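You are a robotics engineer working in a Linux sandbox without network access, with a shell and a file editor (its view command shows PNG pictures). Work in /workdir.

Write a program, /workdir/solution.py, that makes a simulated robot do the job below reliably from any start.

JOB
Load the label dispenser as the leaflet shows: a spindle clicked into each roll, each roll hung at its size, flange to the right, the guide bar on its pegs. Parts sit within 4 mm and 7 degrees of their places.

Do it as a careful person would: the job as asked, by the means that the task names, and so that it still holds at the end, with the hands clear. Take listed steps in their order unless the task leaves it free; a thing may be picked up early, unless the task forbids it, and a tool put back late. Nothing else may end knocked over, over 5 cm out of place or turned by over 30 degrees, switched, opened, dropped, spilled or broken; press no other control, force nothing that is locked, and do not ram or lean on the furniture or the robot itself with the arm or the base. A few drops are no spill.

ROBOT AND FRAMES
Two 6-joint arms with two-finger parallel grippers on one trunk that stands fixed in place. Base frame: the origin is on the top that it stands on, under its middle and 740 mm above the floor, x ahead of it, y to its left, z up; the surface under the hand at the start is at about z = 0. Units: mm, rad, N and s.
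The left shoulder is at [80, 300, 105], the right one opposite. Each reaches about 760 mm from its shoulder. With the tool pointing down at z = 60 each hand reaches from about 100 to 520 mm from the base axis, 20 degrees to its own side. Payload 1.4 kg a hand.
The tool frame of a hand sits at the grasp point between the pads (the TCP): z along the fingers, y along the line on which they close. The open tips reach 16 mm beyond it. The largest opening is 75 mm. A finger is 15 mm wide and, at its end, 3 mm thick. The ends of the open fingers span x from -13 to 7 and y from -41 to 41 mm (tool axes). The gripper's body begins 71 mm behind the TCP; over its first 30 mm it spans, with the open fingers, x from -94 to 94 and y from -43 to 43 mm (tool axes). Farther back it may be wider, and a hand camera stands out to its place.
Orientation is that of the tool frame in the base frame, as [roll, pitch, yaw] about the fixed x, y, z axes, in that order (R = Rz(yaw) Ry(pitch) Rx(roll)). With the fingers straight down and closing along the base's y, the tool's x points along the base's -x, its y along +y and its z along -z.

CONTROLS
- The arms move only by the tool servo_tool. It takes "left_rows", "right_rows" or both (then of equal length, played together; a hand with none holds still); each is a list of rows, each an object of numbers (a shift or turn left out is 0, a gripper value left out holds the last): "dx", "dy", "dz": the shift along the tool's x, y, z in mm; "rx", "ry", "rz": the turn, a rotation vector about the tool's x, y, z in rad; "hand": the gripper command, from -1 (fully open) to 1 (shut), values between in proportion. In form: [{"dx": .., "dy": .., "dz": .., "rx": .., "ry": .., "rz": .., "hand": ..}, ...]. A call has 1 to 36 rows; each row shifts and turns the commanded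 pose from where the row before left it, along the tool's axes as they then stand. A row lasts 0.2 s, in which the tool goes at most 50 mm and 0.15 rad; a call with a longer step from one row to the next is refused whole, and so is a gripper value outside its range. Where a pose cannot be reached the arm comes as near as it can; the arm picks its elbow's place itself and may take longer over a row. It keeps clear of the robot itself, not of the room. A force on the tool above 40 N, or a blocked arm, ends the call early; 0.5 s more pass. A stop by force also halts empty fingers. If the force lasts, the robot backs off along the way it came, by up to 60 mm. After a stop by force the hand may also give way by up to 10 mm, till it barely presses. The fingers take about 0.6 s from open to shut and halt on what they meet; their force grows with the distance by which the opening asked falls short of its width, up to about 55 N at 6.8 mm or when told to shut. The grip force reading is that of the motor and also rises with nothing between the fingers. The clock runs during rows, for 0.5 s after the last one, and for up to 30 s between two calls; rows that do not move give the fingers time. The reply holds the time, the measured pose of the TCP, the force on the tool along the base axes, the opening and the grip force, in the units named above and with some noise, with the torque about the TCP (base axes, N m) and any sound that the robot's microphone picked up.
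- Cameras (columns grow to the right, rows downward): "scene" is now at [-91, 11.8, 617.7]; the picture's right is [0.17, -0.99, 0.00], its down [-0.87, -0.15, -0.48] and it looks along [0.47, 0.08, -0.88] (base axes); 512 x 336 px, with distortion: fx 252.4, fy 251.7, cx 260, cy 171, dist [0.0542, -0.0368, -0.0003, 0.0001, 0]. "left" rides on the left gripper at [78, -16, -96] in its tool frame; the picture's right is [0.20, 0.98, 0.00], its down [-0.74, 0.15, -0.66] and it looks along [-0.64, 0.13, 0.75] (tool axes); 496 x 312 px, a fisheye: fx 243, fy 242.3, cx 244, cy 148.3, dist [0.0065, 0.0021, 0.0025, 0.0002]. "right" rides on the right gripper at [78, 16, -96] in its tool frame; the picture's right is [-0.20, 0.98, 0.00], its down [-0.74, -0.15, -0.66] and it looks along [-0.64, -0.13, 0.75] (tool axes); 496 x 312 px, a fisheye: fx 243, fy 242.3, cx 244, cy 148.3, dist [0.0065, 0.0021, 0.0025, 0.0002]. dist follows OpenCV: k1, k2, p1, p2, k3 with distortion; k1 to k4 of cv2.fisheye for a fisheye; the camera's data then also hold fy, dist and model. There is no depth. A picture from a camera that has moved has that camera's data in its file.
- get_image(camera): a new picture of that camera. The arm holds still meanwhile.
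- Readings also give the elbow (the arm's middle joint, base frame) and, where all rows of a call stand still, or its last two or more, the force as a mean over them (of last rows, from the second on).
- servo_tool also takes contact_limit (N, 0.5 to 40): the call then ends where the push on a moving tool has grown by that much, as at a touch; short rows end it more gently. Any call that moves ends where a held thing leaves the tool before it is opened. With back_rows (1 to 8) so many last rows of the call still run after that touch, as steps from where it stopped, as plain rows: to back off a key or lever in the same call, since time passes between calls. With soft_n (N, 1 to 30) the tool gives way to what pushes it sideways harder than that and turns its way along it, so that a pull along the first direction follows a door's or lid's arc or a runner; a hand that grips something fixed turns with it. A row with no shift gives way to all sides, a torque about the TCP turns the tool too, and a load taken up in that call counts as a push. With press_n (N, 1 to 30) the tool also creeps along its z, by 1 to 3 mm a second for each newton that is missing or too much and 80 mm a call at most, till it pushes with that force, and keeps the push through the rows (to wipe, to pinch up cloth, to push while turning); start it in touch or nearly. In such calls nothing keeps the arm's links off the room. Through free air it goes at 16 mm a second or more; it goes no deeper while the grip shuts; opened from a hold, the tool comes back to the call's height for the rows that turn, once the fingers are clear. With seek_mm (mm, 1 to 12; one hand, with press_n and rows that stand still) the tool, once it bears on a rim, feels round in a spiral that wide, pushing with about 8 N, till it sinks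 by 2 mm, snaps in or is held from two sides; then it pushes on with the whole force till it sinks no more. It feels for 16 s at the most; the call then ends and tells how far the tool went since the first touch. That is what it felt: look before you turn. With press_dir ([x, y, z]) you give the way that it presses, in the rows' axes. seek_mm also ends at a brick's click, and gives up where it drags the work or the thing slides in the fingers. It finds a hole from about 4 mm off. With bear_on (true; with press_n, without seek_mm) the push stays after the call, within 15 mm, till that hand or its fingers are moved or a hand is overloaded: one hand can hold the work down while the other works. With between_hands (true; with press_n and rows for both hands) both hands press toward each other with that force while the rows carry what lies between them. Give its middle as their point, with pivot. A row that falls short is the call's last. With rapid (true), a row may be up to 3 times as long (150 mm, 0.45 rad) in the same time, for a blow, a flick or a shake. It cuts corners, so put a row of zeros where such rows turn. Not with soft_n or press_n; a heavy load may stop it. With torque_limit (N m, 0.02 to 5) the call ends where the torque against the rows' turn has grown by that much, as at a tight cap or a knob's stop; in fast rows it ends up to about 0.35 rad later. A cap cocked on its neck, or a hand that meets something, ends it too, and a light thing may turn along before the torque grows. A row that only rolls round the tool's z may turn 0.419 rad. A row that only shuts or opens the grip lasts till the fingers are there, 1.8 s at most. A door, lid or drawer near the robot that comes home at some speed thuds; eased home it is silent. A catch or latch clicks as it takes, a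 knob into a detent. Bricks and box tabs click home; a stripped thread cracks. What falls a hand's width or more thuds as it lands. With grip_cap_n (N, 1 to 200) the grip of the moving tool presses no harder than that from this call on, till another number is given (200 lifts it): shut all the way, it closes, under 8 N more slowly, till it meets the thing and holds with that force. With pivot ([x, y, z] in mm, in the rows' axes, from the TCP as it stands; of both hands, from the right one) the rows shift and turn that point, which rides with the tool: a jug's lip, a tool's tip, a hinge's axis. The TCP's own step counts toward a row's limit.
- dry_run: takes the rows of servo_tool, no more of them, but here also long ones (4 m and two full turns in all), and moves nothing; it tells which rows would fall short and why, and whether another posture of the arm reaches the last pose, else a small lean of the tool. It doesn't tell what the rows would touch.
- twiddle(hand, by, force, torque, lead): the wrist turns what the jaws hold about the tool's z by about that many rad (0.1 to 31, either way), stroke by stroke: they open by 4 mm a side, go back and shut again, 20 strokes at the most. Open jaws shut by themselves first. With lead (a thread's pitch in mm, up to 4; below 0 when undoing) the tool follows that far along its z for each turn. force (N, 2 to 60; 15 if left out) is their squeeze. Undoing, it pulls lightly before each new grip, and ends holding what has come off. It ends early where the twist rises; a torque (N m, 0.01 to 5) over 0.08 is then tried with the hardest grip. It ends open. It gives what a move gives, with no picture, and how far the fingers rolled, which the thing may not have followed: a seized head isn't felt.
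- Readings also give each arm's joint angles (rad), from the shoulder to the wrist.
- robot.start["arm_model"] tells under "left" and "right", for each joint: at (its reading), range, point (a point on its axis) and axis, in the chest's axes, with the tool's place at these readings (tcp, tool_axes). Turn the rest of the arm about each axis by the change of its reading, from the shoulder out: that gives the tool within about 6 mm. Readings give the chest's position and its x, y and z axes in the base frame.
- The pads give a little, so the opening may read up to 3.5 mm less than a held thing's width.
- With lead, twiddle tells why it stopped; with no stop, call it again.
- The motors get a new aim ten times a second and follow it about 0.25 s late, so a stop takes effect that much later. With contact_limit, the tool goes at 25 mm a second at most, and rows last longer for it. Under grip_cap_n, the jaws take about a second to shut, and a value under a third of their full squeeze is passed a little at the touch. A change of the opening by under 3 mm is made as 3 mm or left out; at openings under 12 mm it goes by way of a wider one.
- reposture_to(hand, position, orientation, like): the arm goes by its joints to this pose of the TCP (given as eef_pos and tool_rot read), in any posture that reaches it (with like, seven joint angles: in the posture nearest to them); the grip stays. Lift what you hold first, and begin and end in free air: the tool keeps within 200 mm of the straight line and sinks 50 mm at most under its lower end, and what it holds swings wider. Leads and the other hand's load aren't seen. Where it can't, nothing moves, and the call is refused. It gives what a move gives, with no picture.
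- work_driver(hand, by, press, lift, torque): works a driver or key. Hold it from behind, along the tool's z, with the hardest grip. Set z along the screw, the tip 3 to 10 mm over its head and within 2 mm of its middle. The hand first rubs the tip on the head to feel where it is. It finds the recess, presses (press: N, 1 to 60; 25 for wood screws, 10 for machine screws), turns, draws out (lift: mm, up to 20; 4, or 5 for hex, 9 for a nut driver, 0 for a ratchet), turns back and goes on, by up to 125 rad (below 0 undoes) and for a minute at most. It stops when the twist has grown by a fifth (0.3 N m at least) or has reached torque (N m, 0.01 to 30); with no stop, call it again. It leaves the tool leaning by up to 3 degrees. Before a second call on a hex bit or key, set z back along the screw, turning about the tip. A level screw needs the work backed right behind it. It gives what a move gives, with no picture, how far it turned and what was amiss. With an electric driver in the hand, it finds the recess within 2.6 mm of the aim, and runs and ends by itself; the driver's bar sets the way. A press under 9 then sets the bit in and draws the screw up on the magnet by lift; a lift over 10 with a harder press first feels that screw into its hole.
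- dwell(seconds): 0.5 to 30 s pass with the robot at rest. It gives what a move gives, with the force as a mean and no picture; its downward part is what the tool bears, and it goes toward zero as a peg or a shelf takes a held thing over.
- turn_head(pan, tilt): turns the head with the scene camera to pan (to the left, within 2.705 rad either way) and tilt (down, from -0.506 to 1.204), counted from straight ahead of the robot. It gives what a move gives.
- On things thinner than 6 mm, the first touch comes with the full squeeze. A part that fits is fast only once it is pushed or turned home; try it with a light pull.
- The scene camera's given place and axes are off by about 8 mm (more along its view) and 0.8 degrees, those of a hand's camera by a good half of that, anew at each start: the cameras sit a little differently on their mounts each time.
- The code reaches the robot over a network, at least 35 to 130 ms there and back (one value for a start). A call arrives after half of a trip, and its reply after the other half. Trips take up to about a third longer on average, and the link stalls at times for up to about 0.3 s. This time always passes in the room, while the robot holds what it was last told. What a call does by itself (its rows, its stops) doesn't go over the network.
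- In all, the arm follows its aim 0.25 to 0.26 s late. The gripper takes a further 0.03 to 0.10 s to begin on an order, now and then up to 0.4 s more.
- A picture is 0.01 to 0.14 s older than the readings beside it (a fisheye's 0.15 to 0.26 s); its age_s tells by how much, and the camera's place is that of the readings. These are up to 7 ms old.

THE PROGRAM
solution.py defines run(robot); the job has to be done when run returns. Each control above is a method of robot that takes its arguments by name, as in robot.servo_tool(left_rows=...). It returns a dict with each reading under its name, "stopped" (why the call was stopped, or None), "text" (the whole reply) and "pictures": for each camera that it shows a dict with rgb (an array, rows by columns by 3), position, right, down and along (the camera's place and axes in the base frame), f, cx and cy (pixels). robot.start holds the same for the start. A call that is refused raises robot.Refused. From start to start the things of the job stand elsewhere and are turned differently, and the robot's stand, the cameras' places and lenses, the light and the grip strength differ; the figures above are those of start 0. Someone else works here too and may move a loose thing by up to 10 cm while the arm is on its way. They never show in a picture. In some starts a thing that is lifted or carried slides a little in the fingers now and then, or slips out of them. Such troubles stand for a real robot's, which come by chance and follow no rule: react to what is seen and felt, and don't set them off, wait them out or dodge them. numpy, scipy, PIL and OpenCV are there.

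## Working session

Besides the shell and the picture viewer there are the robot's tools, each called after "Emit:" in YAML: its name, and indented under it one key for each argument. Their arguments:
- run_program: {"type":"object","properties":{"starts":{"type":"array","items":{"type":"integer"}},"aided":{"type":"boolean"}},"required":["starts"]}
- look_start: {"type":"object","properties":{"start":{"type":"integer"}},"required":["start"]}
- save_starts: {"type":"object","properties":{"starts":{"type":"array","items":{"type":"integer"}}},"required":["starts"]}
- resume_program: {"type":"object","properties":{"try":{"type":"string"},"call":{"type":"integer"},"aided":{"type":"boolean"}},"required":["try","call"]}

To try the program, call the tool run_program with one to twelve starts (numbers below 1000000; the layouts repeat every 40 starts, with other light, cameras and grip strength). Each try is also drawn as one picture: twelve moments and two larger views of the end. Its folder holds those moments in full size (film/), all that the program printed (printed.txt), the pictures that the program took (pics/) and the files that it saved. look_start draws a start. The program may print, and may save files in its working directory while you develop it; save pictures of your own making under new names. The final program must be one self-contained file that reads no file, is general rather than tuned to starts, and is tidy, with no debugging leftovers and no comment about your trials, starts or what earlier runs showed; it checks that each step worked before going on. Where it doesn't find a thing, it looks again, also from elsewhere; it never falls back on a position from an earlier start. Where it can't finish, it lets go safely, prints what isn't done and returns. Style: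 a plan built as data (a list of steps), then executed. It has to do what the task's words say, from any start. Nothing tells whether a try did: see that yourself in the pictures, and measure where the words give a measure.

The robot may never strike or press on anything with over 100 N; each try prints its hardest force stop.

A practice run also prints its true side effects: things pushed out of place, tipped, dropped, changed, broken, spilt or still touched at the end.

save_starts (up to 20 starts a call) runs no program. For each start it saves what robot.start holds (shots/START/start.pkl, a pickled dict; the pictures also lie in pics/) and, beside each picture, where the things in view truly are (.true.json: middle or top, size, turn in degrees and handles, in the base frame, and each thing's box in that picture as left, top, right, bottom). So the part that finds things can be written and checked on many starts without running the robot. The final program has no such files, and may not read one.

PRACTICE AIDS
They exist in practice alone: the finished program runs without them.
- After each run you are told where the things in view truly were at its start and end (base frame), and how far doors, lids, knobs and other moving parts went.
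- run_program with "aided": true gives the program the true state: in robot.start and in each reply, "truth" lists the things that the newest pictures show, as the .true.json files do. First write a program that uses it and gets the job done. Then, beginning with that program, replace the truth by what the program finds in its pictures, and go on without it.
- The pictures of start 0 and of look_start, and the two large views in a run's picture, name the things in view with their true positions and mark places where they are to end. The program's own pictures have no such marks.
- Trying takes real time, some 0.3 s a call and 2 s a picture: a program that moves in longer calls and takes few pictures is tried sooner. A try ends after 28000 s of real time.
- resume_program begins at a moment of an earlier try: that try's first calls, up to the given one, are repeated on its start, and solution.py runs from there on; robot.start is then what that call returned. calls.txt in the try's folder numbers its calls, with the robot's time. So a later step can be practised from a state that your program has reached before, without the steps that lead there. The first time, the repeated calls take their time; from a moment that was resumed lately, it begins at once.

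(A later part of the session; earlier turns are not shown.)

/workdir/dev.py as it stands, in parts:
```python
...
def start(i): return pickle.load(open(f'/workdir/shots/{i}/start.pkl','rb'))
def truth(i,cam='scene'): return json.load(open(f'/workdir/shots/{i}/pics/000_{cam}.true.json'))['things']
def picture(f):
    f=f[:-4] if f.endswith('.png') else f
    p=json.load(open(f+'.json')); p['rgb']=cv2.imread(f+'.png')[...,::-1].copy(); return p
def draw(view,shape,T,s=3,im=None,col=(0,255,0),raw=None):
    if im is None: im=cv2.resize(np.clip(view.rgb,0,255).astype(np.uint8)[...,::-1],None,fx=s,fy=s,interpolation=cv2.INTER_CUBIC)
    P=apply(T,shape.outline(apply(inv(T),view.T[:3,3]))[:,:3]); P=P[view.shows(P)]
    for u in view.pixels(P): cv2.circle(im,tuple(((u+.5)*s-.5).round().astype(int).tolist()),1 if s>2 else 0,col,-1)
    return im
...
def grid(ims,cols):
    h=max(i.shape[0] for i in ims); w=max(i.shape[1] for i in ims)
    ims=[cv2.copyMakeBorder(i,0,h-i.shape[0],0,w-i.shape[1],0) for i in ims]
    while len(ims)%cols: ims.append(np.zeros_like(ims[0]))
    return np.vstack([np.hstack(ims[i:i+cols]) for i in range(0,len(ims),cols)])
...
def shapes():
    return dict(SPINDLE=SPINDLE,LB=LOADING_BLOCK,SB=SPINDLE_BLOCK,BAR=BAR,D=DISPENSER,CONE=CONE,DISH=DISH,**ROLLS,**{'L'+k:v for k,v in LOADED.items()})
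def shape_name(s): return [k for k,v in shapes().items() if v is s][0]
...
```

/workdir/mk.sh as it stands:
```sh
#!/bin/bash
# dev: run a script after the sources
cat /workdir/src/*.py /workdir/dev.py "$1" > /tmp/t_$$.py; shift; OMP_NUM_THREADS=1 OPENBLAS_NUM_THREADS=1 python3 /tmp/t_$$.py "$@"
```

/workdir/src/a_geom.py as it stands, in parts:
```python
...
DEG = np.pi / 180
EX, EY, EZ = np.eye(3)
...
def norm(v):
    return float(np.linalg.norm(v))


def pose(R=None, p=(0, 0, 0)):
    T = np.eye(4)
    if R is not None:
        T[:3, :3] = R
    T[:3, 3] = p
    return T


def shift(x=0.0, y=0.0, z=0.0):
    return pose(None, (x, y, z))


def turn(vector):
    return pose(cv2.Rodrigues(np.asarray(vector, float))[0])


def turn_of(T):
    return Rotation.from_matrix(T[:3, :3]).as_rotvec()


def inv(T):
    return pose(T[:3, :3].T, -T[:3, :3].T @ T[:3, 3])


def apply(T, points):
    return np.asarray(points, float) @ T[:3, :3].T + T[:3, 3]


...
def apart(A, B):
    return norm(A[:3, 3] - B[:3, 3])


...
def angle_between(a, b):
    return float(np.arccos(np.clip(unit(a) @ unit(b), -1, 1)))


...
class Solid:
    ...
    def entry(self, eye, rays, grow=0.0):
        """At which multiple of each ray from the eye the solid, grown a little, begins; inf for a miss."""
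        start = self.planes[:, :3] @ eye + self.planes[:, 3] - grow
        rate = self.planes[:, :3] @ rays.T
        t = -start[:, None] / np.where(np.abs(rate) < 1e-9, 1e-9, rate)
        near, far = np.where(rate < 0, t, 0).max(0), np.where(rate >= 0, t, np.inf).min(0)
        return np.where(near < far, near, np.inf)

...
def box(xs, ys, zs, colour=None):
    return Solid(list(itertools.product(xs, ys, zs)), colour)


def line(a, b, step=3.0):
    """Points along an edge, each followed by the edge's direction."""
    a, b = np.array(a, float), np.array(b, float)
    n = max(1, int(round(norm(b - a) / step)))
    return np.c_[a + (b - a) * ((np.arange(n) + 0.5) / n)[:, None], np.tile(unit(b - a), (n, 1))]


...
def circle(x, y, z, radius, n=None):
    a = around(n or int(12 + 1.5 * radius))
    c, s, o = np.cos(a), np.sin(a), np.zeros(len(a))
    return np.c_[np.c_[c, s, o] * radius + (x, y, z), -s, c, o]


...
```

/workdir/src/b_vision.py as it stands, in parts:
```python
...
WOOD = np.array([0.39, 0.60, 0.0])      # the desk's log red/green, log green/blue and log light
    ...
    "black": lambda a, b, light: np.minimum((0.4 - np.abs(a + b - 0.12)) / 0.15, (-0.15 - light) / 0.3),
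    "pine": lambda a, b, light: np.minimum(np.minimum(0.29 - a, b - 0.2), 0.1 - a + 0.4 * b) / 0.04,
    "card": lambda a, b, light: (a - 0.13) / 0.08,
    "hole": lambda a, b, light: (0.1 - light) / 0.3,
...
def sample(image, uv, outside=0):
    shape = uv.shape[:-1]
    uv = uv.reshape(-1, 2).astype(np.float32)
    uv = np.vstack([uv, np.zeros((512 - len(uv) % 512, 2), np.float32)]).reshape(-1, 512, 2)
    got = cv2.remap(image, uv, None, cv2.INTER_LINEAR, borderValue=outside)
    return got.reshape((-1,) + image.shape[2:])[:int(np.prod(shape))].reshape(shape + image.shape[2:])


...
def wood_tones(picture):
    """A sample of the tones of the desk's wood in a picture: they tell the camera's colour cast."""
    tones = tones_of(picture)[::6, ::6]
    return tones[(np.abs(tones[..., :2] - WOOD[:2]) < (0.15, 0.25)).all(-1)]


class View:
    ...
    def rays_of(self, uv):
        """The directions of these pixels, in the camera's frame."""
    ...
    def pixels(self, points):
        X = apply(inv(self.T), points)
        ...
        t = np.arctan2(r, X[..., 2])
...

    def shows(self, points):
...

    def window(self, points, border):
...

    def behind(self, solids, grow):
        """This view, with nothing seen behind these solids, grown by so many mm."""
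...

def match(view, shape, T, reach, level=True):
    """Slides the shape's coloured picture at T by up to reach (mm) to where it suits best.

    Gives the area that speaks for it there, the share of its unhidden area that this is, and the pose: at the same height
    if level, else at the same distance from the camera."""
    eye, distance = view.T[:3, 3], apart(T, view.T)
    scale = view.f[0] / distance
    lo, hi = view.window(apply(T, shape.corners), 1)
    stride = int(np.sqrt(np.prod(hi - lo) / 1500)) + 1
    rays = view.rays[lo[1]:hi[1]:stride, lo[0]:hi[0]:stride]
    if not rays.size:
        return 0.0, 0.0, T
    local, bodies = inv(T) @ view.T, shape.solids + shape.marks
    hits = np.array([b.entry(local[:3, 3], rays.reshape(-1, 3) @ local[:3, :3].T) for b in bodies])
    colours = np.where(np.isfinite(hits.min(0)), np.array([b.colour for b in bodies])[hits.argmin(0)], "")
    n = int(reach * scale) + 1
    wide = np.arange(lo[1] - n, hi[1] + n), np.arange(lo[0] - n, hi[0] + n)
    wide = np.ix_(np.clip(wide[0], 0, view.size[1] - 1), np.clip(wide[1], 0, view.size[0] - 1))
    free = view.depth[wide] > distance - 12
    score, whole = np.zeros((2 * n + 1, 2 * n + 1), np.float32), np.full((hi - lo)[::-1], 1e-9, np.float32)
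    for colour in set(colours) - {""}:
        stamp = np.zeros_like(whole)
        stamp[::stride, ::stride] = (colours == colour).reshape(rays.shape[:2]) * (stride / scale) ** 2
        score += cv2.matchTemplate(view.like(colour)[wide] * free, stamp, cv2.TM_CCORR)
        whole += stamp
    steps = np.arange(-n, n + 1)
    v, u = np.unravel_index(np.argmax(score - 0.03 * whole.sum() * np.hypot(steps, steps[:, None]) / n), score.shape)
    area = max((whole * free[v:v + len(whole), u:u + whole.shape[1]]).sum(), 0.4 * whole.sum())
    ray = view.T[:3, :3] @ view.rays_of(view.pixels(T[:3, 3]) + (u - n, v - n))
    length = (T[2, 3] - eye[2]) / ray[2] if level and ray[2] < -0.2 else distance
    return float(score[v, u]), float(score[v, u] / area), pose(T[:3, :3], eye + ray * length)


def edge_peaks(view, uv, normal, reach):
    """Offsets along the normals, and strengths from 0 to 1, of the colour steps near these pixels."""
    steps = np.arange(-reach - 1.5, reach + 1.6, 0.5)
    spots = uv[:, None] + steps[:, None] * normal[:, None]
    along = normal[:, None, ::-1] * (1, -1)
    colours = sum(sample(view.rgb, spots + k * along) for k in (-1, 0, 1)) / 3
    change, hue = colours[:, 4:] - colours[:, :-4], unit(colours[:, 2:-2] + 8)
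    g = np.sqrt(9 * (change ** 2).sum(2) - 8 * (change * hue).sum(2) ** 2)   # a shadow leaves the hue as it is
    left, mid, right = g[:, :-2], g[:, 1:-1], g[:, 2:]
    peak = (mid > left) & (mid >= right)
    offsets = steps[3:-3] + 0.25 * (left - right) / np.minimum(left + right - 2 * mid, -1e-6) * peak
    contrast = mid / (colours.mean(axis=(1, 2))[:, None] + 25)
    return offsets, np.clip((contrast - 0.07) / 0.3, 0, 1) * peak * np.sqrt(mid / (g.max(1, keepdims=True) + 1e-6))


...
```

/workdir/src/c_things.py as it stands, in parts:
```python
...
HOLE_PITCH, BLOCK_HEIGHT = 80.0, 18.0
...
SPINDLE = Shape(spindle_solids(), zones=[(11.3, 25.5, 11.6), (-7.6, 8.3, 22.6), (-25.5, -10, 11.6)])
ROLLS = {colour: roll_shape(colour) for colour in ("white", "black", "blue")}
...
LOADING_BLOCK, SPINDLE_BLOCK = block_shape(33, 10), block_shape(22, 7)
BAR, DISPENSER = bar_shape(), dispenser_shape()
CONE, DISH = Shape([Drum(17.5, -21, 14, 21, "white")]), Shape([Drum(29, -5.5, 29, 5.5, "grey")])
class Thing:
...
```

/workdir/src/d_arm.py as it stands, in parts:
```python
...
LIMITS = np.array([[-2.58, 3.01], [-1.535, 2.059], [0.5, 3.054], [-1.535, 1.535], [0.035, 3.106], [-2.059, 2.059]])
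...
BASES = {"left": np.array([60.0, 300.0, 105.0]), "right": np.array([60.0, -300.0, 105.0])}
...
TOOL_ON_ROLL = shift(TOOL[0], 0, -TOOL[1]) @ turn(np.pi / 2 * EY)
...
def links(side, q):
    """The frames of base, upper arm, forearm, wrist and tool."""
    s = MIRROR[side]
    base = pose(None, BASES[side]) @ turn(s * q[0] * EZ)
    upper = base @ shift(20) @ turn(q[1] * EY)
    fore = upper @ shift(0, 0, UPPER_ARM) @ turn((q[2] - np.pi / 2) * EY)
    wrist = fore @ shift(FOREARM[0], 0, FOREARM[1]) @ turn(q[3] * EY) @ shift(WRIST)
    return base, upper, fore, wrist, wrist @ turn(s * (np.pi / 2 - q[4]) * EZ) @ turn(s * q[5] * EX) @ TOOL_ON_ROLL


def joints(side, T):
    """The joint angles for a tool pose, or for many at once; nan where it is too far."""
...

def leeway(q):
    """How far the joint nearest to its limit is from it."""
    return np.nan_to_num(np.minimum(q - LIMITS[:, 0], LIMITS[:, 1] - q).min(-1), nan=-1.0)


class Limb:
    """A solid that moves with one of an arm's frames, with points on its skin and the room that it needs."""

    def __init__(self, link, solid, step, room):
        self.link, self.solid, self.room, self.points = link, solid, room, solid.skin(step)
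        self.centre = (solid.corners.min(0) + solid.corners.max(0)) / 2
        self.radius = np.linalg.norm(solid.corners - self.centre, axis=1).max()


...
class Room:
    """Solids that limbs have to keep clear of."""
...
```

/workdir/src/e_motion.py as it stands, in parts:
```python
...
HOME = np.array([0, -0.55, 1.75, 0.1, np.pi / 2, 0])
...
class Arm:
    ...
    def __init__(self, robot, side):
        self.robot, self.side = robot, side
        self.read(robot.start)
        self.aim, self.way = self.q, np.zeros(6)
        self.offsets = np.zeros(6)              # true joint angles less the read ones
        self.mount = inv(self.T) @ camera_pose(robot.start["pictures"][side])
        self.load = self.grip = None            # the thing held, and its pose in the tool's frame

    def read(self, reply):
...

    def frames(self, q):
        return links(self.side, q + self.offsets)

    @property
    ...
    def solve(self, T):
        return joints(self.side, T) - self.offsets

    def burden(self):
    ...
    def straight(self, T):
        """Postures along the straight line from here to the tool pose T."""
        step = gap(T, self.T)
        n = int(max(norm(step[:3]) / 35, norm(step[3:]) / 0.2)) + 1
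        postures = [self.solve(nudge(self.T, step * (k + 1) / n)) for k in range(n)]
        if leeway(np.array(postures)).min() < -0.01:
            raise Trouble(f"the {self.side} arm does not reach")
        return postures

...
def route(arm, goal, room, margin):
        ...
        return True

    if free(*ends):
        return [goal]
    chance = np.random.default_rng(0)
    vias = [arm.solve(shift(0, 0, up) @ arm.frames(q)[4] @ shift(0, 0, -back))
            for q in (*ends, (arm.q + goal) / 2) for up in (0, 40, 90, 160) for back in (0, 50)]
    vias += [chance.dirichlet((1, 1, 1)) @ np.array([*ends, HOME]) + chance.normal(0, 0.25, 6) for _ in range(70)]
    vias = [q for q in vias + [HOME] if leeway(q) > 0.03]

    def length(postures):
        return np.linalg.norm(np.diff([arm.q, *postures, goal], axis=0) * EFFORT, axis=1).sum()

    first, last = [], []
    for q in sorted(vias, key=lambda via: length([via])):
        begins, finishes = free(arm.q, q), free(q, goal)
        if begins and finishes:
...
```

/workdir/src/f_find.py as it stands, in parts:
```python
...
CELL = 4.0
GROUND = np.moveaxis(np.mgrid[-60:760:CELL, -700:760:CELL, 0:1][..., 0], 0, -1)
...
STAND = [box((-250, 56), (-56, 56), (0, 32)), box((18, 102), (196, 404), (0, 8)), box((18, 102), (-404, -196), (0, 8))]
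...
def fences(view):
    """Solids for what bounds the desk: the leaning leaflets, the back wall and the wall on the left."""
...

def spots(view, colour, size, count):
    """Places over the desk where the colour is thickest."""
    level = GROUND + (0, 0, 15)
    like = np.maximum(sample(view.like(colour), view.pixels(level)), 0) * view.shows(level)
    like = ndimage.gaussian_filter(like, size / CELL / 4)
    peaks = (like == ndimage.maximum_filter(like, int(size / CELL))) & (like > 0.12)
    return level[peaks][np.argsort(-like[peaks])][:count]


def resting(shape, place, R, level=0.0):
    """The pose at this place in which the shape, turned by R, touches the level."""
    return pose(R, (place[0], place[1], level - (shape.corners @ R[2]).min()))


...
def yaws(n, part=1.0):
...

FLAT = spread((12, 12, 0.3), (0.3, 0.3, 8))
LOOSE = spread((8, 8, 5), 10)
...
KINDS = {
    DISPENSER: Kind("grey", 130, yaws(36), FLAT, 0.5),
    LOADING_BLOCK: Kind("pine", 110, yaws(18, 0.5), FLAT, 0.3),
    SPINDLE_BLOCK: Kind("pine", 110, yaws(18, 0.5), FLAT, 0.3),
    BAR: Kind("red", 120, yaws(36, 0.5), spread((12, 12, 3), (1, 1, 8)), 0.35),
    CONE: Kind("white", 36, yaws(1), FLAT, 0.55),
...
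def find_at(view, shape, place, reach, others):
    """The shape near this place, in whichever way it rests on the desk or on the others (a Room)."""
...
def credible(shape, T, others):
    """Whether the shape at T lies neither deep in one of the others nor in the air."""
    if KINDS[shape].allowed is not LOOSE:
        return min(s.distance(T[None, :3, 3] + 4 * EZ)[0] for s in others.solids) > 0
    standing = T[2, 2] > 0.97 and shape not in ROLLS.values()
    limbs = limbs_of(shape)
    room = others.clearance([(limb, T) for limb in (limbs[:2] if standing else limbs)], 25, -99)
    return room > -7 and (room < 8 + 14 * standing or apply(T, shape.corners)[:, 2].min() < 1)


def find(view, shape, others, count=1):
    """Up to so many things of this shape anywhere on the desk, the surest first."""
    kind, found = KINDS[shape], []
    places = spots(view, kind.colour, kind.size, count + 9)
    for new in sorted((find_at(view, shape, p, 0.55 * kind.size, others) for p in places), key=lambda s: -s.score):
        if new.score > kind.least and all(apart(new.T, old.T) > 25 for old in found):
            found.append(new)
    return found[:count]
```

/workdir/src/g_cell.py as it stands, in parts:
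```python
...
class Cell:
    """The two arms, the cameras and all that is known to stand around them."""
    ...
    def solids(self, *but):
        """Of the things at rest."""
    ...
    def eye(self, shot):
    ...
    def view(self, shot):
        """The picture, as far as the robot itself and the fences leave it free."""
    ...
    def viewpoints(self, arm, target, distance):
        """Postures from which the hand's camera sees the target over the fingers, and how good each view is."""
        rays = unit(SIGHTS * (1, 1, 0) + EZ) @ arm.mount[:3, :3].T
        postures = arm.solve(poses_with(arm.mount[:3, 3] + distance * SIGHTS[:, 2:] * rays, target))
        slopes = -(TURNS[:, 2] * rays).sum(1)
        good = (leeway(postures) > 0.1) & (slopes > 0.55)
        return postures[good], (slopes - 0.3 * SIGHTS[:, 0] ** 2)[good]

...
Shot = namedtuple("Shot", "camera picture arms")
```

```bash
cd /workdir
python3 - <<'E'
p='src/e_motion.py'; s=open(p).read()
s=s.replace('''        self.offsets = np.zeros(6)              # true joint angles less the read ones
''','''        self.offsets, self.footing = np.zeros(6), np.eye(4)     # how the joints and the base differ from the readings
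''')
s=s.replace('''        return links(self.side, q + self.offsets)
''','''        return self.footing @ links(self.side, q + self.offsets)
''')
s=s.replace('''        return joints(self.side, T) - self.offsets
''','''        return joints(self.side, inv(self.footing) @ T) - self.offsets

    def leeway(self, q):
        """How far the joint nearest to its limit is from it."""
        room = np.minimum(q - LIMITS[:, 0] + np.minimum(self.offsets, 0), LIMITS[:, 1] - q - np.maximum(self.offsets, 0))
        return np.nan_to_num(room.min(-1), nan=-1.0)
''')
s=s.replace("if leeway(np.array(postures)).min() < -0.01","if self.leeway(np.array(postures)).min() < -0.02").replace("if leeway(q) > 0.03","if arm.leeway(q) > 0.03")
open(p,'w').write(s)
p='src/d_arm.py'; s=open(p).read()
a=s.index('def leeway'); b=s.index('class Limb'); s=s[:a]+s[b:]
s=s.replace("    return base, upper, fore, wrist, wrist @ turn(s * (np.pi / 2 - q[4]) * EZ) @ turn(s * q[5] * EX) @ TOOL_ON_ROLL","    tool = wrist @ turn(s * (np.pi / 2 - q[4]) * EZ) @ turn(s * q[5] * EX) @ TOOL_ON_ROLL\n    return np.array([base, upper, fore, wrist, tool])")
open(p,'w').write(s)
p='src/g_cell.py'; s=open(p).read()
s=s.replace("(leeway(postures) > 0.1)","(arm.leeway(postures) > 0.08)")
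open(p,'w').write(s)
p='src/b_vision.py'; s=open(p).read()
s=s.replace('''    "pine": lambda a, b, light: np.minimum(np.minimum(0.29 - a, b - 0.2), 0.1 - a + 0.4 * b) / 0.04,
''','''    "pine": lambda a, b, light: np.maximum(np.minimum(np.minimum(0.29 - a, b - 0.2), 0.1 - a + 0.4 * b) / 0.04,
                                           np.minimum(np.maximum(a - 0.52, 0.27 - b) / 0.05, 0)),
''')
open(p,'w').write(s)
E
cat > sv.py <<'E'
sys.path.insert(0,'/workdir')
from tab import things as alltruth
class R: pass
def truepose(t):
    T=shift(*t['centre'])@turn(t['yaw']*DEG*EZ)
    return T@shift(0,12.5,-32) if t['name']=='dispenser base' else T
def scenes(a):
    i=int(a.split('start')[1].split('/')[0]) if 'start' in a else int(a)
    r=R(); r.start=start(i%40); c=Cell(r)
    if 'start' in a:
        q=np.array([0,-.5,2.0,.3,np.pi/2,0]) if '007' in a else HOME
        p=picture(sorted(glob.glob(f'runs/{a}/pics/*_scene.png'))[1]); c.woods['scene']=wood_tones(p); sh=Shot('scene',p,{s:(q,75) for s in BASES})
    else: sh=Shot('scene',r.start['pictures']['scene'],{s:(a.q,75) for s,a in c.arms.items()})
    c.fences=fences(c.view(sh))
    if 'start' not in a: c.fences[1]=box((-400,900),(640,900),(0,900))
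    return i%40,c,c.view(sh)
ims=[]
for a in sys.argv[1:]:
    t0=time.time(); i,c,w=scenes(a); O=c.fences+STAND; T=alltruth(i); im=None; out=f'{i}:'
    for name,shape,n,ab in (('dispenser base',DISPENSER,1,'D'),('loading block',LOADING_BLOCK,1,'LB'),('spindle block',SPINDLE_BLOCK,1,'SB'),('guide bar',BAR,1,'G'),('label roll',ROLLS['blue'],1,'b'),('label roll',ROLLS['white'],1,'w'),('label roll',ROLLS['black'],1,'k'),('roll spindle',SPINDLE,3,'s'),('cone holder',CONE,3,'c'),('cone dish',DISH,3,'d')):
        S=find(w,shape,Room(O),n+1); out+=' '+ab; new=[x for s in S[:n] for x in Thing('',shape,s.T).solids()]
        for k,s in enumerate(S):
            d=[(norm(truepose(t)[:2,3]-s.T[:2,3]),t) for t in T if t['name']==name]; d,t=min(d,key=lambda x:x[0]) if d else (-1,None)
            out+=f'({100*s.score:.0f},{d:.0f}'+(f",t{angle_between(s.T[:3,2],EZ)/DEG:.0f}/{t['tilt']}" if ab in 'wkbs' and k<n else '')+')'
            if k<n: im=draw(w,shape,s.T,2,im)
        O=O+new; w=w.behind(new,0)
    print(out,round(time.time()-t0,1)); ims.append(im[60:520])
cv2.imwrite('v/a.png',grid(ims[:6],2))
E
./mk.sh sv.py 010_start0 010_start21 007_start1 007_start10 007_start34
```

```text
0: D(76,11) LB(52,12)(32,408) SB(86,11) G(78,9) b w(78,571,t46/0)(75,556) k(71,13,t7/0)(51,288) s(74,14,t72/67)(72,13,t74/67)(68,15,t71/67) c(70,297) d(77,12)(66,17) 2.9
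21: D(74,5) LB(39,11)(33,450) SB(84,6) G(75,9) b(67,7,t6/0) w(73,661,t46/0)(59,299) k(64,613,t40/0) s(66,10,t72/67)(54,10,t72/67)(52,8,t68/67) c(58,196)(58,230) d(74,11)(66,10) 3.0
1: D(77,9)(51,651) LB(74,7) SB G(73,6) b(70,10,t56/32) w(82,8,t3/0)(78,642) k(74,8,t5/0)(70,565) s(66,32,t66/0)(66,24,t56/0)(64,28,t62/0) c d(80,7)(75,8)(72,9) 3.0
10: D(82,2) LB(62,5)(38,442) SB(79,1) G(76,3) b(71,3,t13/0) w(81,659,t45/0)(79,676) k(75,3,t34/21) s(78,3,t60/67)(71,1,t70/67)(62,8,t78/67) c(82,454)(73,247)(69,2)(67,2) d(68,1)(67,108)(65,1) 3.4
34: D(75,22) LB(42,33)(37,448) SB(88,-1) G(80,21) b w(78,685,t46/0)(72,834) k(74,29,t2/0)(62,132) s(81,18,t71/67)(80,20,t71/67)(64,21,t53/67) c d(81,20)(77,19) 3.3
```

View /workdir/v/a.png

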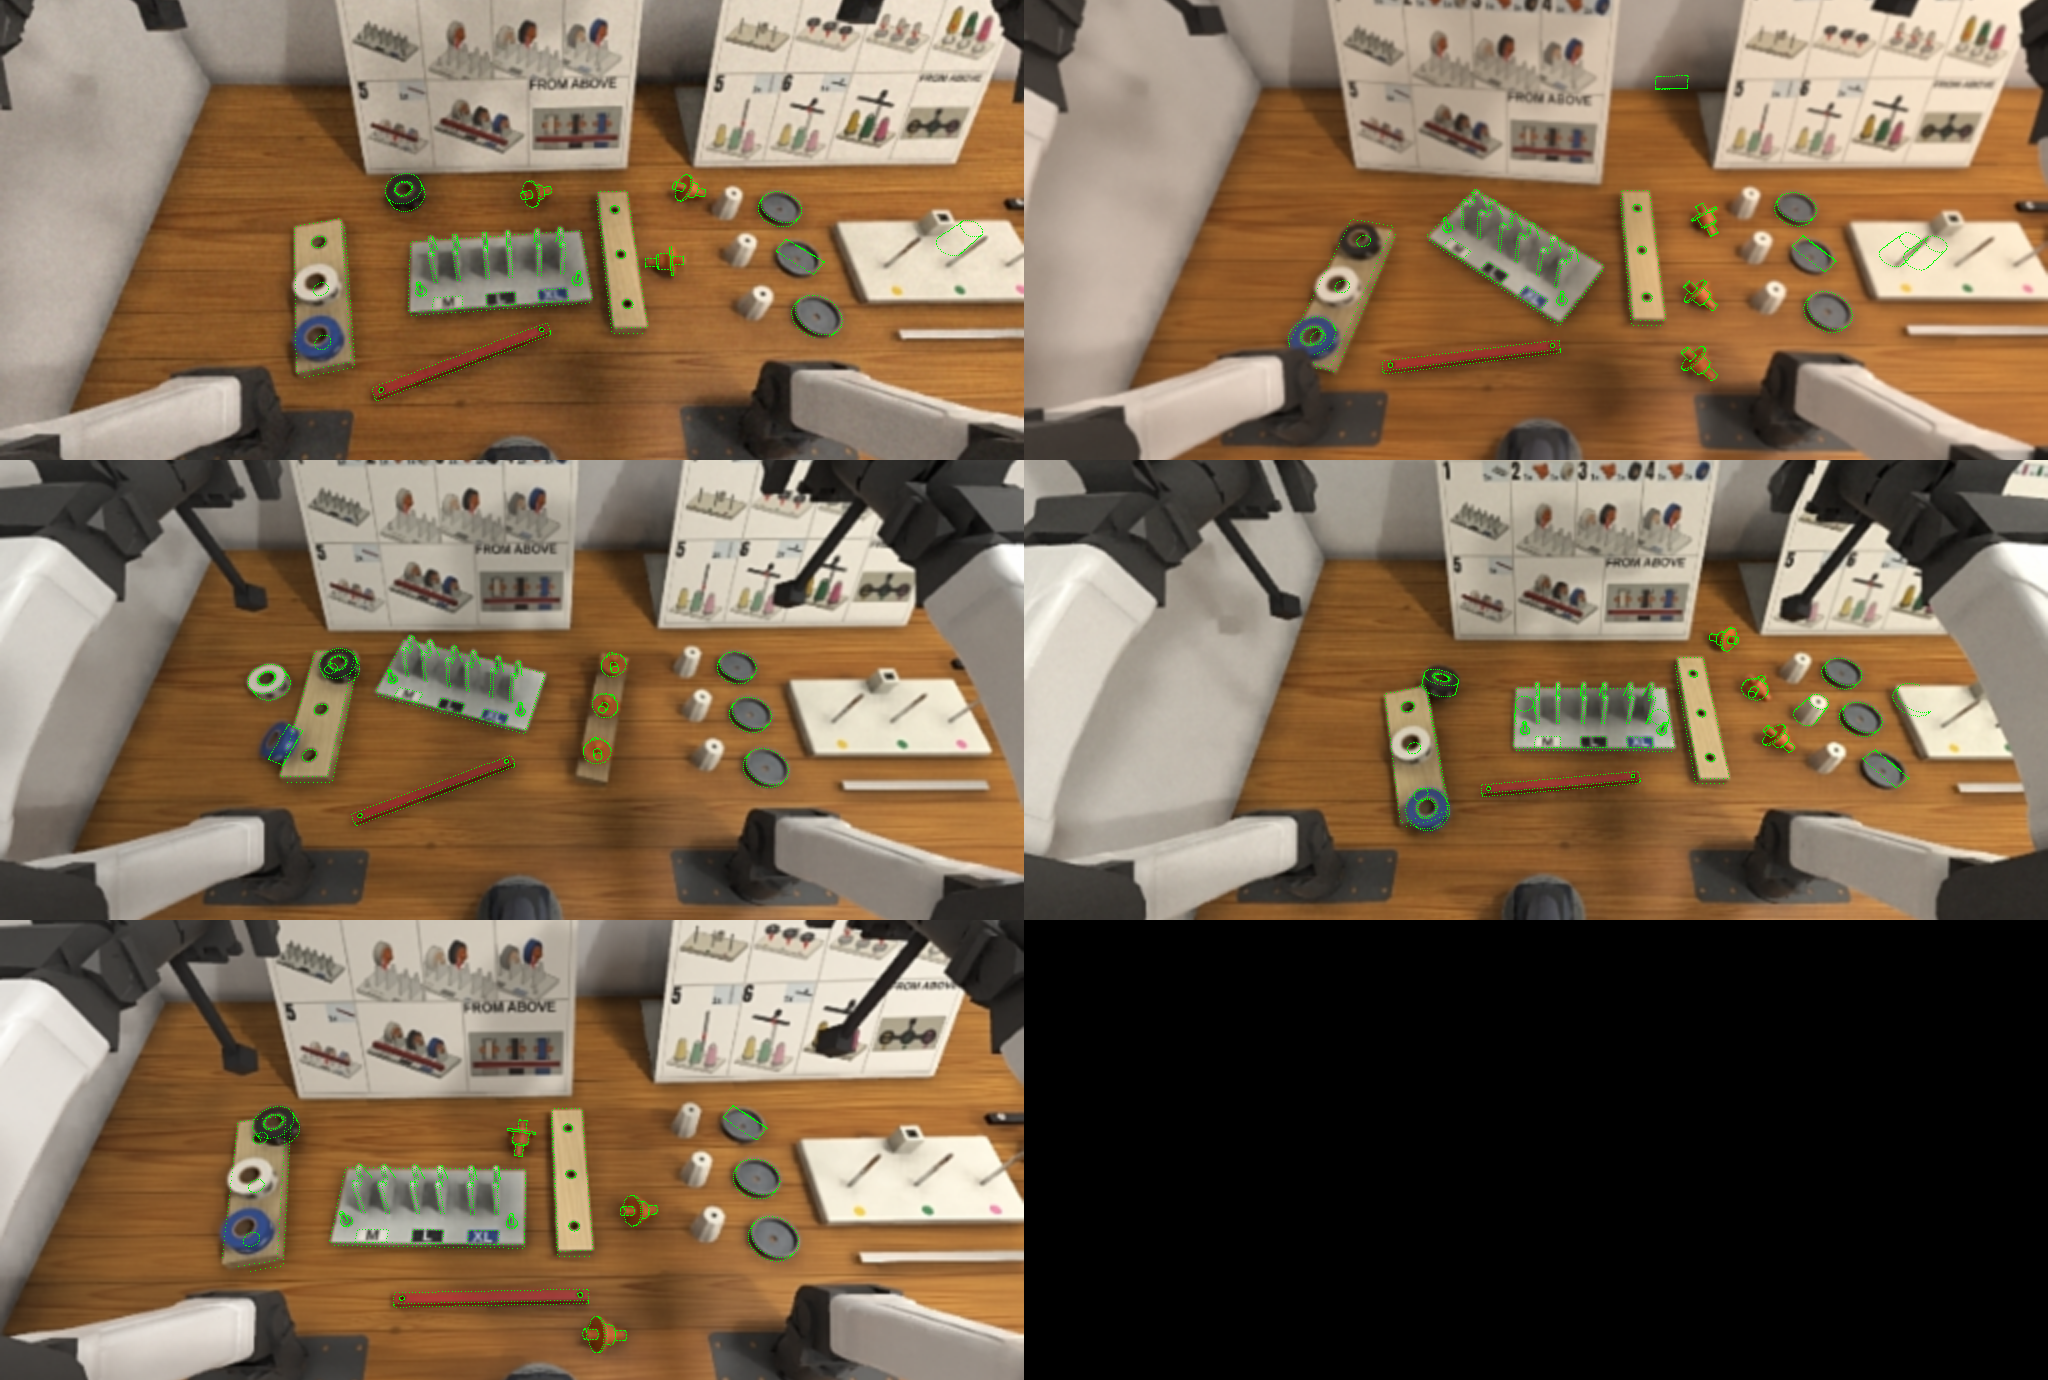

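```bash
cd /workdir && python3 - <<'E'
p='src/b_vision.py'; s=open(p).read()
a=s.index('def match('); b=s.index('def edge_peaks')
s=s[:a]+'''def match(view, shape, T, reach, level=True):
    """Slides the shape's coloured picture at T by up to reach (mm) to where it suits best.

    Gives the area that speaks for it there, less that of its colour close around it; the share of its unhidden area
    that this is; and the pose: at the same height if level, else at the same distance from the camera."""
    eye, distance = view.T[:3, 3], apart(T, view.T)
    scale = view.f[0] / distance
    rim = int(2 + 5 * scale)
    lo, hi = view.window(apply(T, shape.corners), rim + 1)
    stride = int(np.sqrt(np.prod(hi - lo) / 2500)) + 1
    rays = view.rays[lo[1]:hi[1]:stride, lo[0]:hi[0]:stride]
    if not rays.size:
        return 0.0, 0.0, T
    local, bodies = inv(T) @ view.T, shape.solids + shape.marks
    hits = np.array([b.entry(local[:3, 3], rays.reshape(-1, 3) @ local[:3, :3].T) for b in bodies])
    inside = np.isfinite(hits.min(0)).reshape(rays.shape[:2])
    colours = np.array([b.colour for b in bodies])[hits.argmin(0)].reshape(inside.shape)
    n = int(reach * scale) + 1
    wide = np.arange(lo[1] - n, hi[1] + n), np.arange(lo[0] - n, hi[0] + n)
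    wide = np.ix_(np.clip(wide[0], 0, view.size[1] - 1), np.clip(wide[1], 0, view.size[0] - 1))
    free = (view.depth[wide] > distance - 12).astype(np.float32)

    def covered(image, mask):
        stamp = np.zeros((hi - lo)[::-1], np.float32)
        stamp[::stride, ::stride] = mask * (stride / scale) ** 2
        return cv2.matchTemplate(image, stamp, cv2.TM_CCORR)

    outside = ndimage.distance_transform_edt(~inside) * stride
    score = sum(covered(view.like(colour)[wide] * free, inside & (colours == colour)) for colour in set(colours[inside]))
    score = score - covered(np.maximum(view.like(bodies[0].colour)[wide], 0) * (view.depth[wide] > 5e3),
                            (outside > 1.5) & (outside <= rim))
    whole, steps = inside.sum() * (stride / scale) ** 2 + 1e-6, np.arange(-n, n + 1)
    v, u = np.unravel_index(np.argmax(score - 0.03 * whole * np.hypot(steps, steps[:, None]) / n), score.shape)
    ray = view.T[:3, :3] @ view.rays_of(view.pixels(T[:3, 3]) + (u - n, v - n))
    length = (T[2, 3] - eye[2]) / ray[2] if level and ray[2] < -0.2 else distance
    share = score[v, u] / max(covered(free, inside)[v, u], 0.4 * whole)
    return float(score[v, u]), float(share), pose(T[:3, :3], eye + ray * length)


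'''+s[b:]
open(p,'w').write(s)
p='src/f_find.py'; s=open(p).read()
a=s.index('def spots('); b=s.index('def resting')
s=s[:a]+'''def spots(view, colour, size, count):
    """Places over the desk where the colour stands out in a patch of about this size."""
    level = GROUND + (0, 0, BLOCK_HEIGHT + 4)
    like = np.maximum(sample(view.like(colour), view.pixels(level)), 0) * view.shows(level)
    like = ndimage.gaussian_filter(like, size / CELL / 4) - ndimage.gaussian_filter(like, size / CELL / 2)
    peaks = (like == ndimage.maximum_filter(like, int(size / CELL))) & (like > 0.04)
    return level[peaks][np.argsort(-like[peaks])][:count]


'''+s[b:]
a=s.index('def find(')
s=s[:a]+'''def find(view, shapes, others):
    """A sighting, or None, for each of these shapes; where two claim one place, the surer gets it."""
    claims = [(find_at(view, shape, place, 0.55 * KINDS[shape].size, others), shape) for shape in set(shapes)
              for place in spots(view, KINDS[shape].colour, KINDS[shape].size, 20)]
    found = [None] * len(shapes)
    for new, shape in sorted(claims, key=lambda claim: -claim[0].score):
        vacant = [k for k, old in enumerate(found) if not old and shapes[k] is shape]
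        if vacant and new.score > KINDS[shape].least and all(apart(new.T, old.T) > 27 for old in found if old):
            found[vacant[0]] = new
    return found


'''
s=s.replace('''"pine", 110, yaws(18, 0.5), FLAT, 0.3)''','''"pine", 110, yaws(24, 0.5), FLAT, 0.2)''')
open(p,'w').write(s)
s=open('sv.py').read()
a=s.index("    for name,shape,n,ab in"); b=s.index("    print(out,round")
s=s[:a]+'''    N={DISPENSER:'dispenser base',LOADING_BLOCK:'loading block',SPINDLE_BLOCK:'spindle block',BAR:'guide bar',SPINDLE:'roll spindle',CONE:'cone holder',DISH:'cone dish'}
    for group in ([DISPENSER],[BAR],[LOADING_BLOCK],[SPINDLE_BLOCK],[*ROLLS.values()]+[SPINDLE]*3+[CONE]*3+[DISH]*3):
        S=find(w,group,Room(O)); new=[]
        for s,shape in zip(S,group):
            out+=' '+shape_name(shape)[:2]
            if not s: out+='--'; continue
            new+=Thing('',shape,s.T).solids(); name=N.get(shape,'label roll')
            d=[(norm(truepose(t)[:2,3]-s.T[:2,3]),t) for t in T if t['name']==name]; d,t=min(d,key=lambda x:x[0]) if d else (-1,None)
            out+=f'({100*s.score:.0f},{d:.0f}'+(f",t{angle_between(s.T[:3,2],EZ)/DEG:.0f}/{t['tilt']}" if KINDS[shape].allowed is LOOSE else '')+')'
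            im=draw(w,shape,s.T,2,im)
        O=O+new; w=w.behind(new,0)
'''+s[b:]
open('sv.py','w').write(s)
E
./mk.sh sv.py 010_start0 010_start21 007_start1 007_start10 007_start34
```

```text
0: D(77,11) BA(77,9) LB(52,12) SB(85,11) wh(87,12,t1/0) bl(72,13,t6/0) bl(71,11,t2/0) SP(74,14,t72/67) SP(70,11,t62/67) SP(68,14,t71/67) CO(81,461) CO(74,11) CO(67,15) DI(77,12) DI(70,15) DI(66,17) 9.3
21: D(73,5) BA(78,9) LB(41,48) SB(83,6) wh(86,6,t0/0) bl(74,7,t26/0) bl(67,7,t6/0) SP(67,10,t72/67) SP(54,10,t72/67) SP(51,8,t69/67) CO(74,10) CO(72,308) CO(69,9) DI(74,11) DI(70,11) DI(66,10) 8.0
1: D(77,9) BA(74,6) LB(74,7) SB-- wh(82,8,t3/0) bl(74,7,t5/0) bl(67,10,t57/32) SP(66,32,t66/0) SP(66,24,t56/0) SP(64,28,t62/0) CO(75,8) CO(75,9) CO(74,7) DI(80,7) DI(75,8) DI(72,9) 8.1
10: D(81,2) BA(76,3) LB(61,5) SB(79,1) wh(87,4,t2/0) bl(75,3,t34/21) bl(71,2,t13/0) SP(77,3,t60/67) SP(71,1,t70/67) SP(62,2,t78/67) CO(73,247) CO(69,2) CO(67,2) DI(71,92) DI(68,1) DI(65,1) 7.7
34: D(74,22) BA(80,21) LB(42,33) SB(88,-1) wh(87,28,t1/0) bl(74,29,t2/0) bl(70,27,t3/0) SP(81,18,t71/67) SP(80,20,t71/67) SP(64,21,t53/67) CO(77,19) CO(76,20) CO(75,19) DI(81,20) DI(77,19) DI(74,19) 8.9
```

View /workdir/v/a.png

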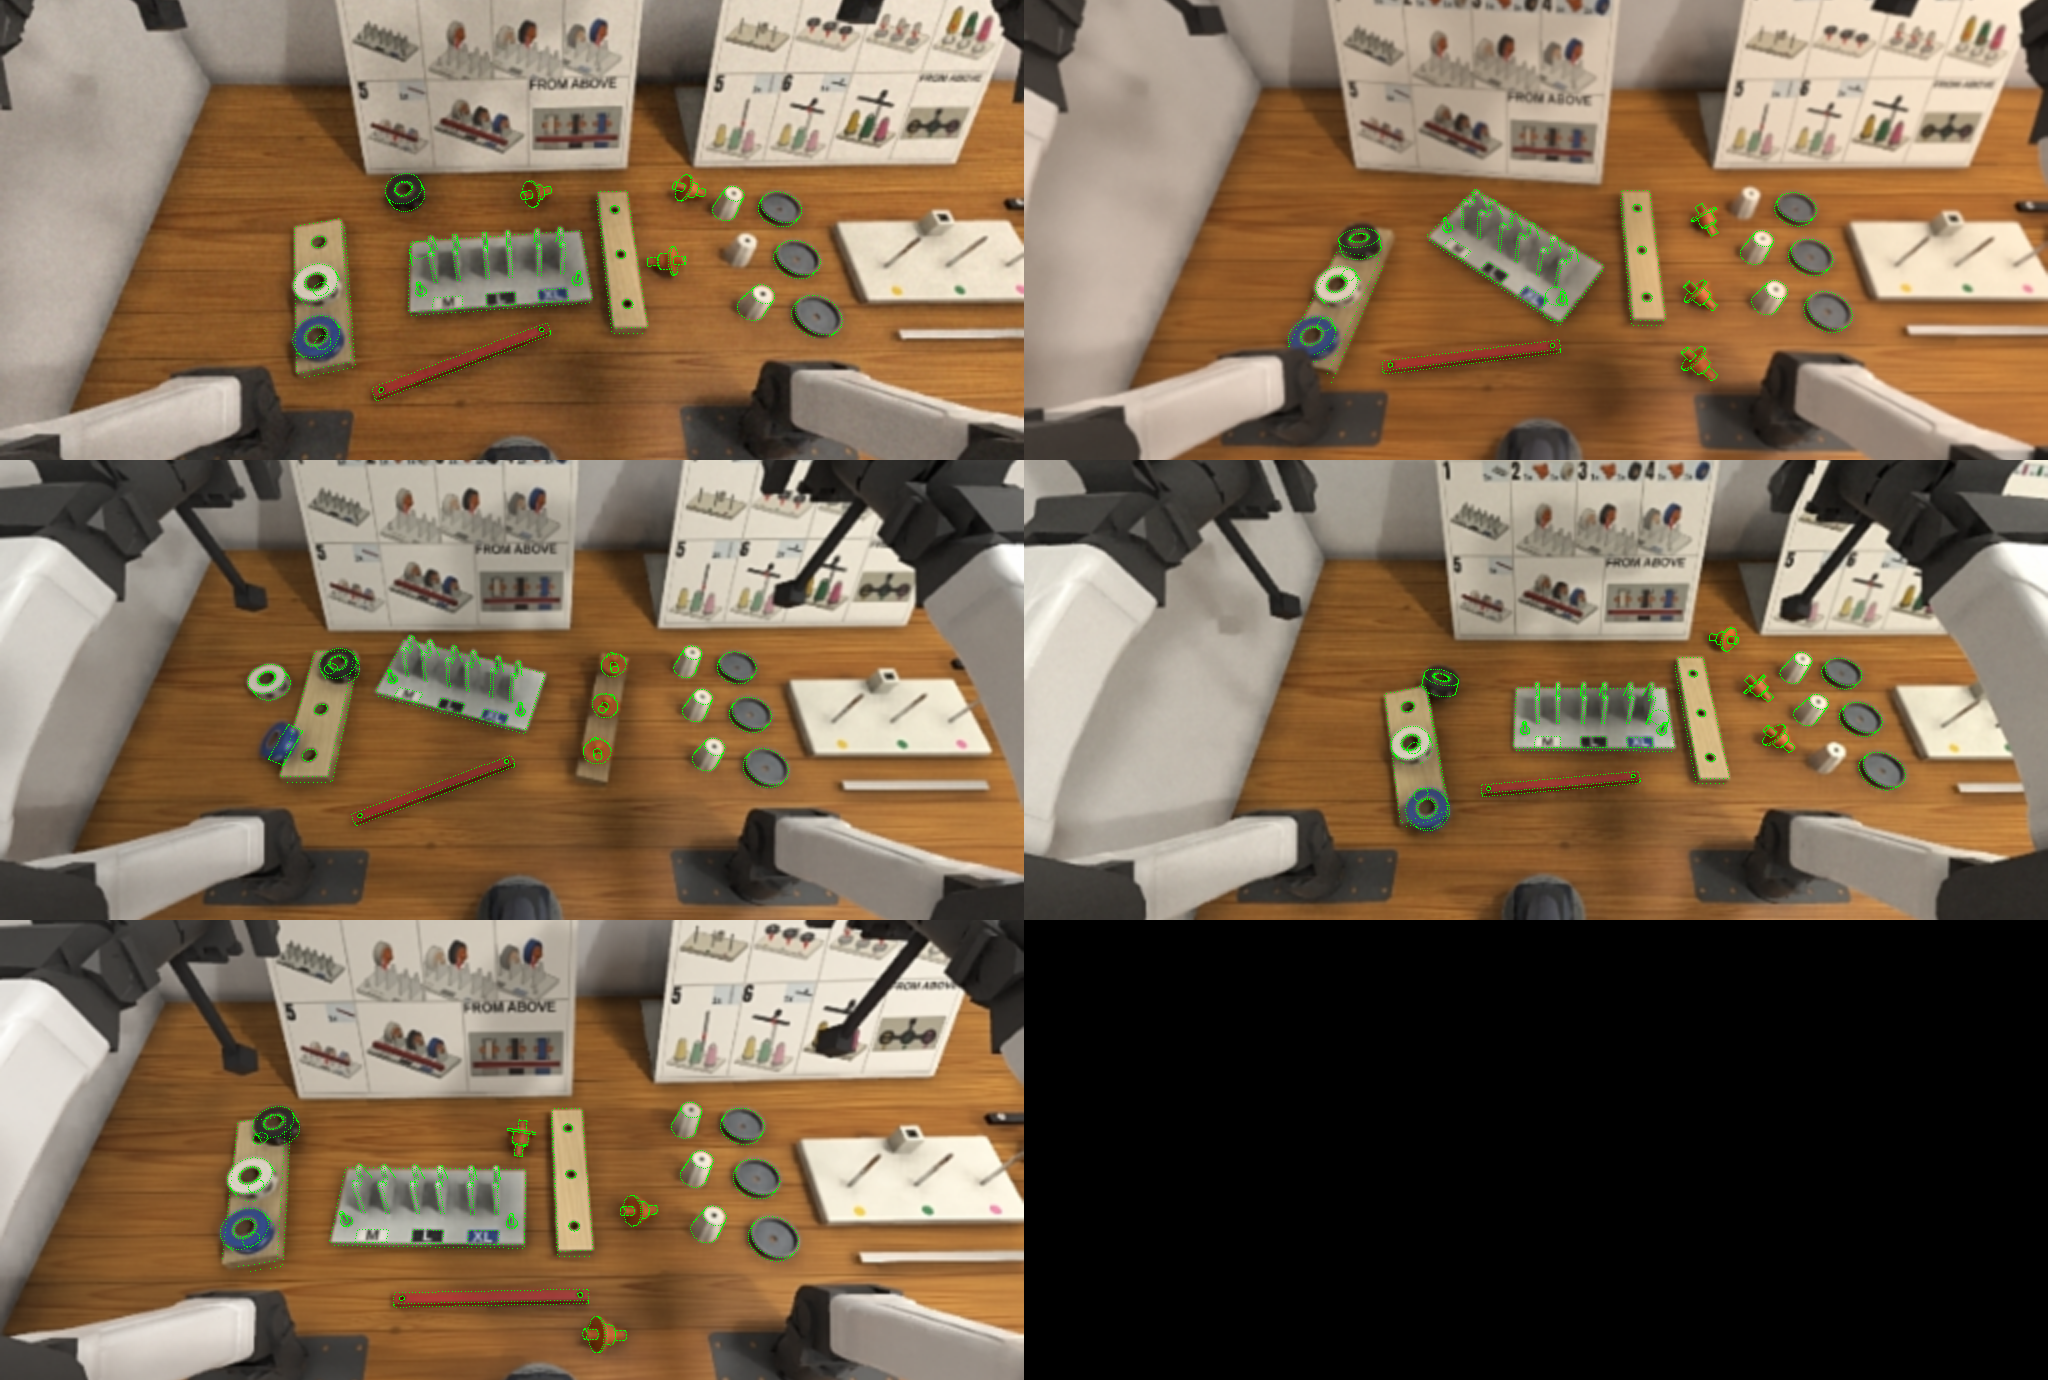

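```bash
cd /workdir && python3 - <<'E'
p='src/f_find.py'; s=open(p).read()
s=s.replace("s.distance(T[None, :3, 3] + 4 * EZ)[0]","s.distance(np.array([[*T[:2, 3], 4]]))[0]")
open(p,'w').write(s)
s=open('sv.py').read()
open('x.py','w').write(s[:s.index('ims=[]')]+'''
i,c,w=scenes('007_start1'); O=Room(c.fences+STAND)
for p in spots(w,'pine',110,20): f=find_at(w,SPINDLE_BLOCK,p,60,O); print(p,f.score,f.T[:3,3],turn_of(f.T)[2]/DEG)
T=shift(303,-129)@turn(-14*DEG*EZ); print(match(w,SPINDLE_BLOCK,T,20)); 
im=np.dstack([(w.like(k)+1)*127 for k in ('pine','desk','orange')]).astype(np.uint8)
cv2.imwrite('v/a.png',cv2.resize(np.hstack([w.rgb[100:220,100:340,::-1].astype(np.uint8),im[100:220,100:340]]),None,fx=3,fy=3))
''')
E
./mk.sh x.py
```

```text
[324. 304.  22.] 0.6015182103213649 [317.6  295.51   0.01] -0.5215030745729861
[ 280. -116.   22.] 0.0 [ 280. -116.    0.] 172.49999999999997
[ 204. -100.   22.] 0.0 [ 204. -100.    0.] 172.49999999999997
[ 360. -140.   22.] 0.0 [ 360. -140.    0.] 172.49999999999997
(96.7530517578125, 0.009856438264250755, array([[   0.97,    0.24,    0.  ,  306.73],
       [  -0.24,    0.97,    0.  , -126.19],
       [   0.  ,    0.  ,    1.  ,    0.  ],
       [   0.  ,    0.  ,    0.  ,    1.  ]]))
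```

View /workdir/v/a.png

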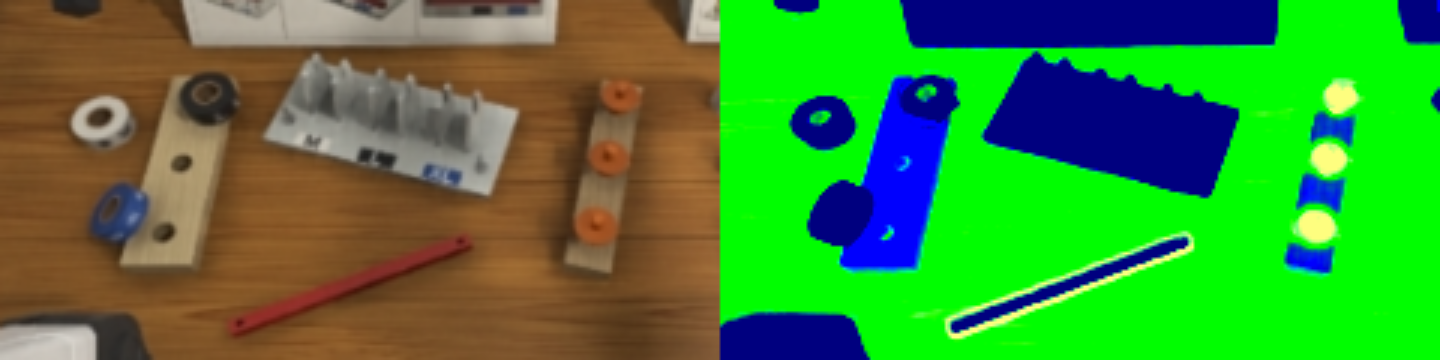

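```bash
cd /workdir && python3 - <<'E'
s=open('sv.py').read()
open('x.py','w').write(s[:s.index('ims=[]')]+'''
im=np.full((700,700,3),255,np.uint8)
def dot(t,col,r=2): cv2.circle(im,(int(100+t[0]*700),int(650-t[1]*700)),r,col,-1)
for i in range(40):
    r=R(); r.start=start(i); c=Cell(r)
    for cam in ('scene','left','right'):
        w=c.view(Shot(cam,r.start['pictures'][cam],{s:(a.q,75) for s,a in c.arms.items()}))
        for t in wood_tones(r.start['pictures'][cam])[::40]: dot(t-np.median(c.woods[cam],0)+WOOD,(0,160,255),1)
for i in range(40):
    r=R(); r.start=start(i); c=Cell(r); w=c.view(Shot('scene',r.start['pictures']['scene'],{s:(a.q,75) for s,a in c.arms.items()}))
    for t in truth(i):
        if 'block' in t['name']:
            l,tp,rr,b=t['box']; px=np.moveaxis(w.tones,0,-1)[tp:b,l:rr][w.depth[tp:b,l:rr]>900]
            px=px[(px[:,0]<.33)&(px[:,0]>.08)&(px[:,1]>.15)&(px[:,1]<.6)]
            if len(px)>150:
                H,xe,ye=np.histogram2d(px[:,0],px[:,1],[np.arange(0,.4,.01),np.arange(0,.7,.01)]); H=ndimage.gaussian_filter(H,1.5); k=np.unravel_index(H.argmax(),H.shape)
                dot((xe[k[0]]+.005,ye[k[1]]+.005),(255,0,0) if t['name'][0]=='l' else (0,160,0),3)
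for v in np.arange(0,.9,.1): cv2.line(im,(int(100+v*700),0),(int(100+v*700),700),(200,200,200)); cv2.line(im,(0,int(650-v*700)),(700,int(650-v*700)),(200,200,200))
cv2.imwrite('v/a.png',im)
''')
E
./mk.sh x.py
```

```text
(no output)
```

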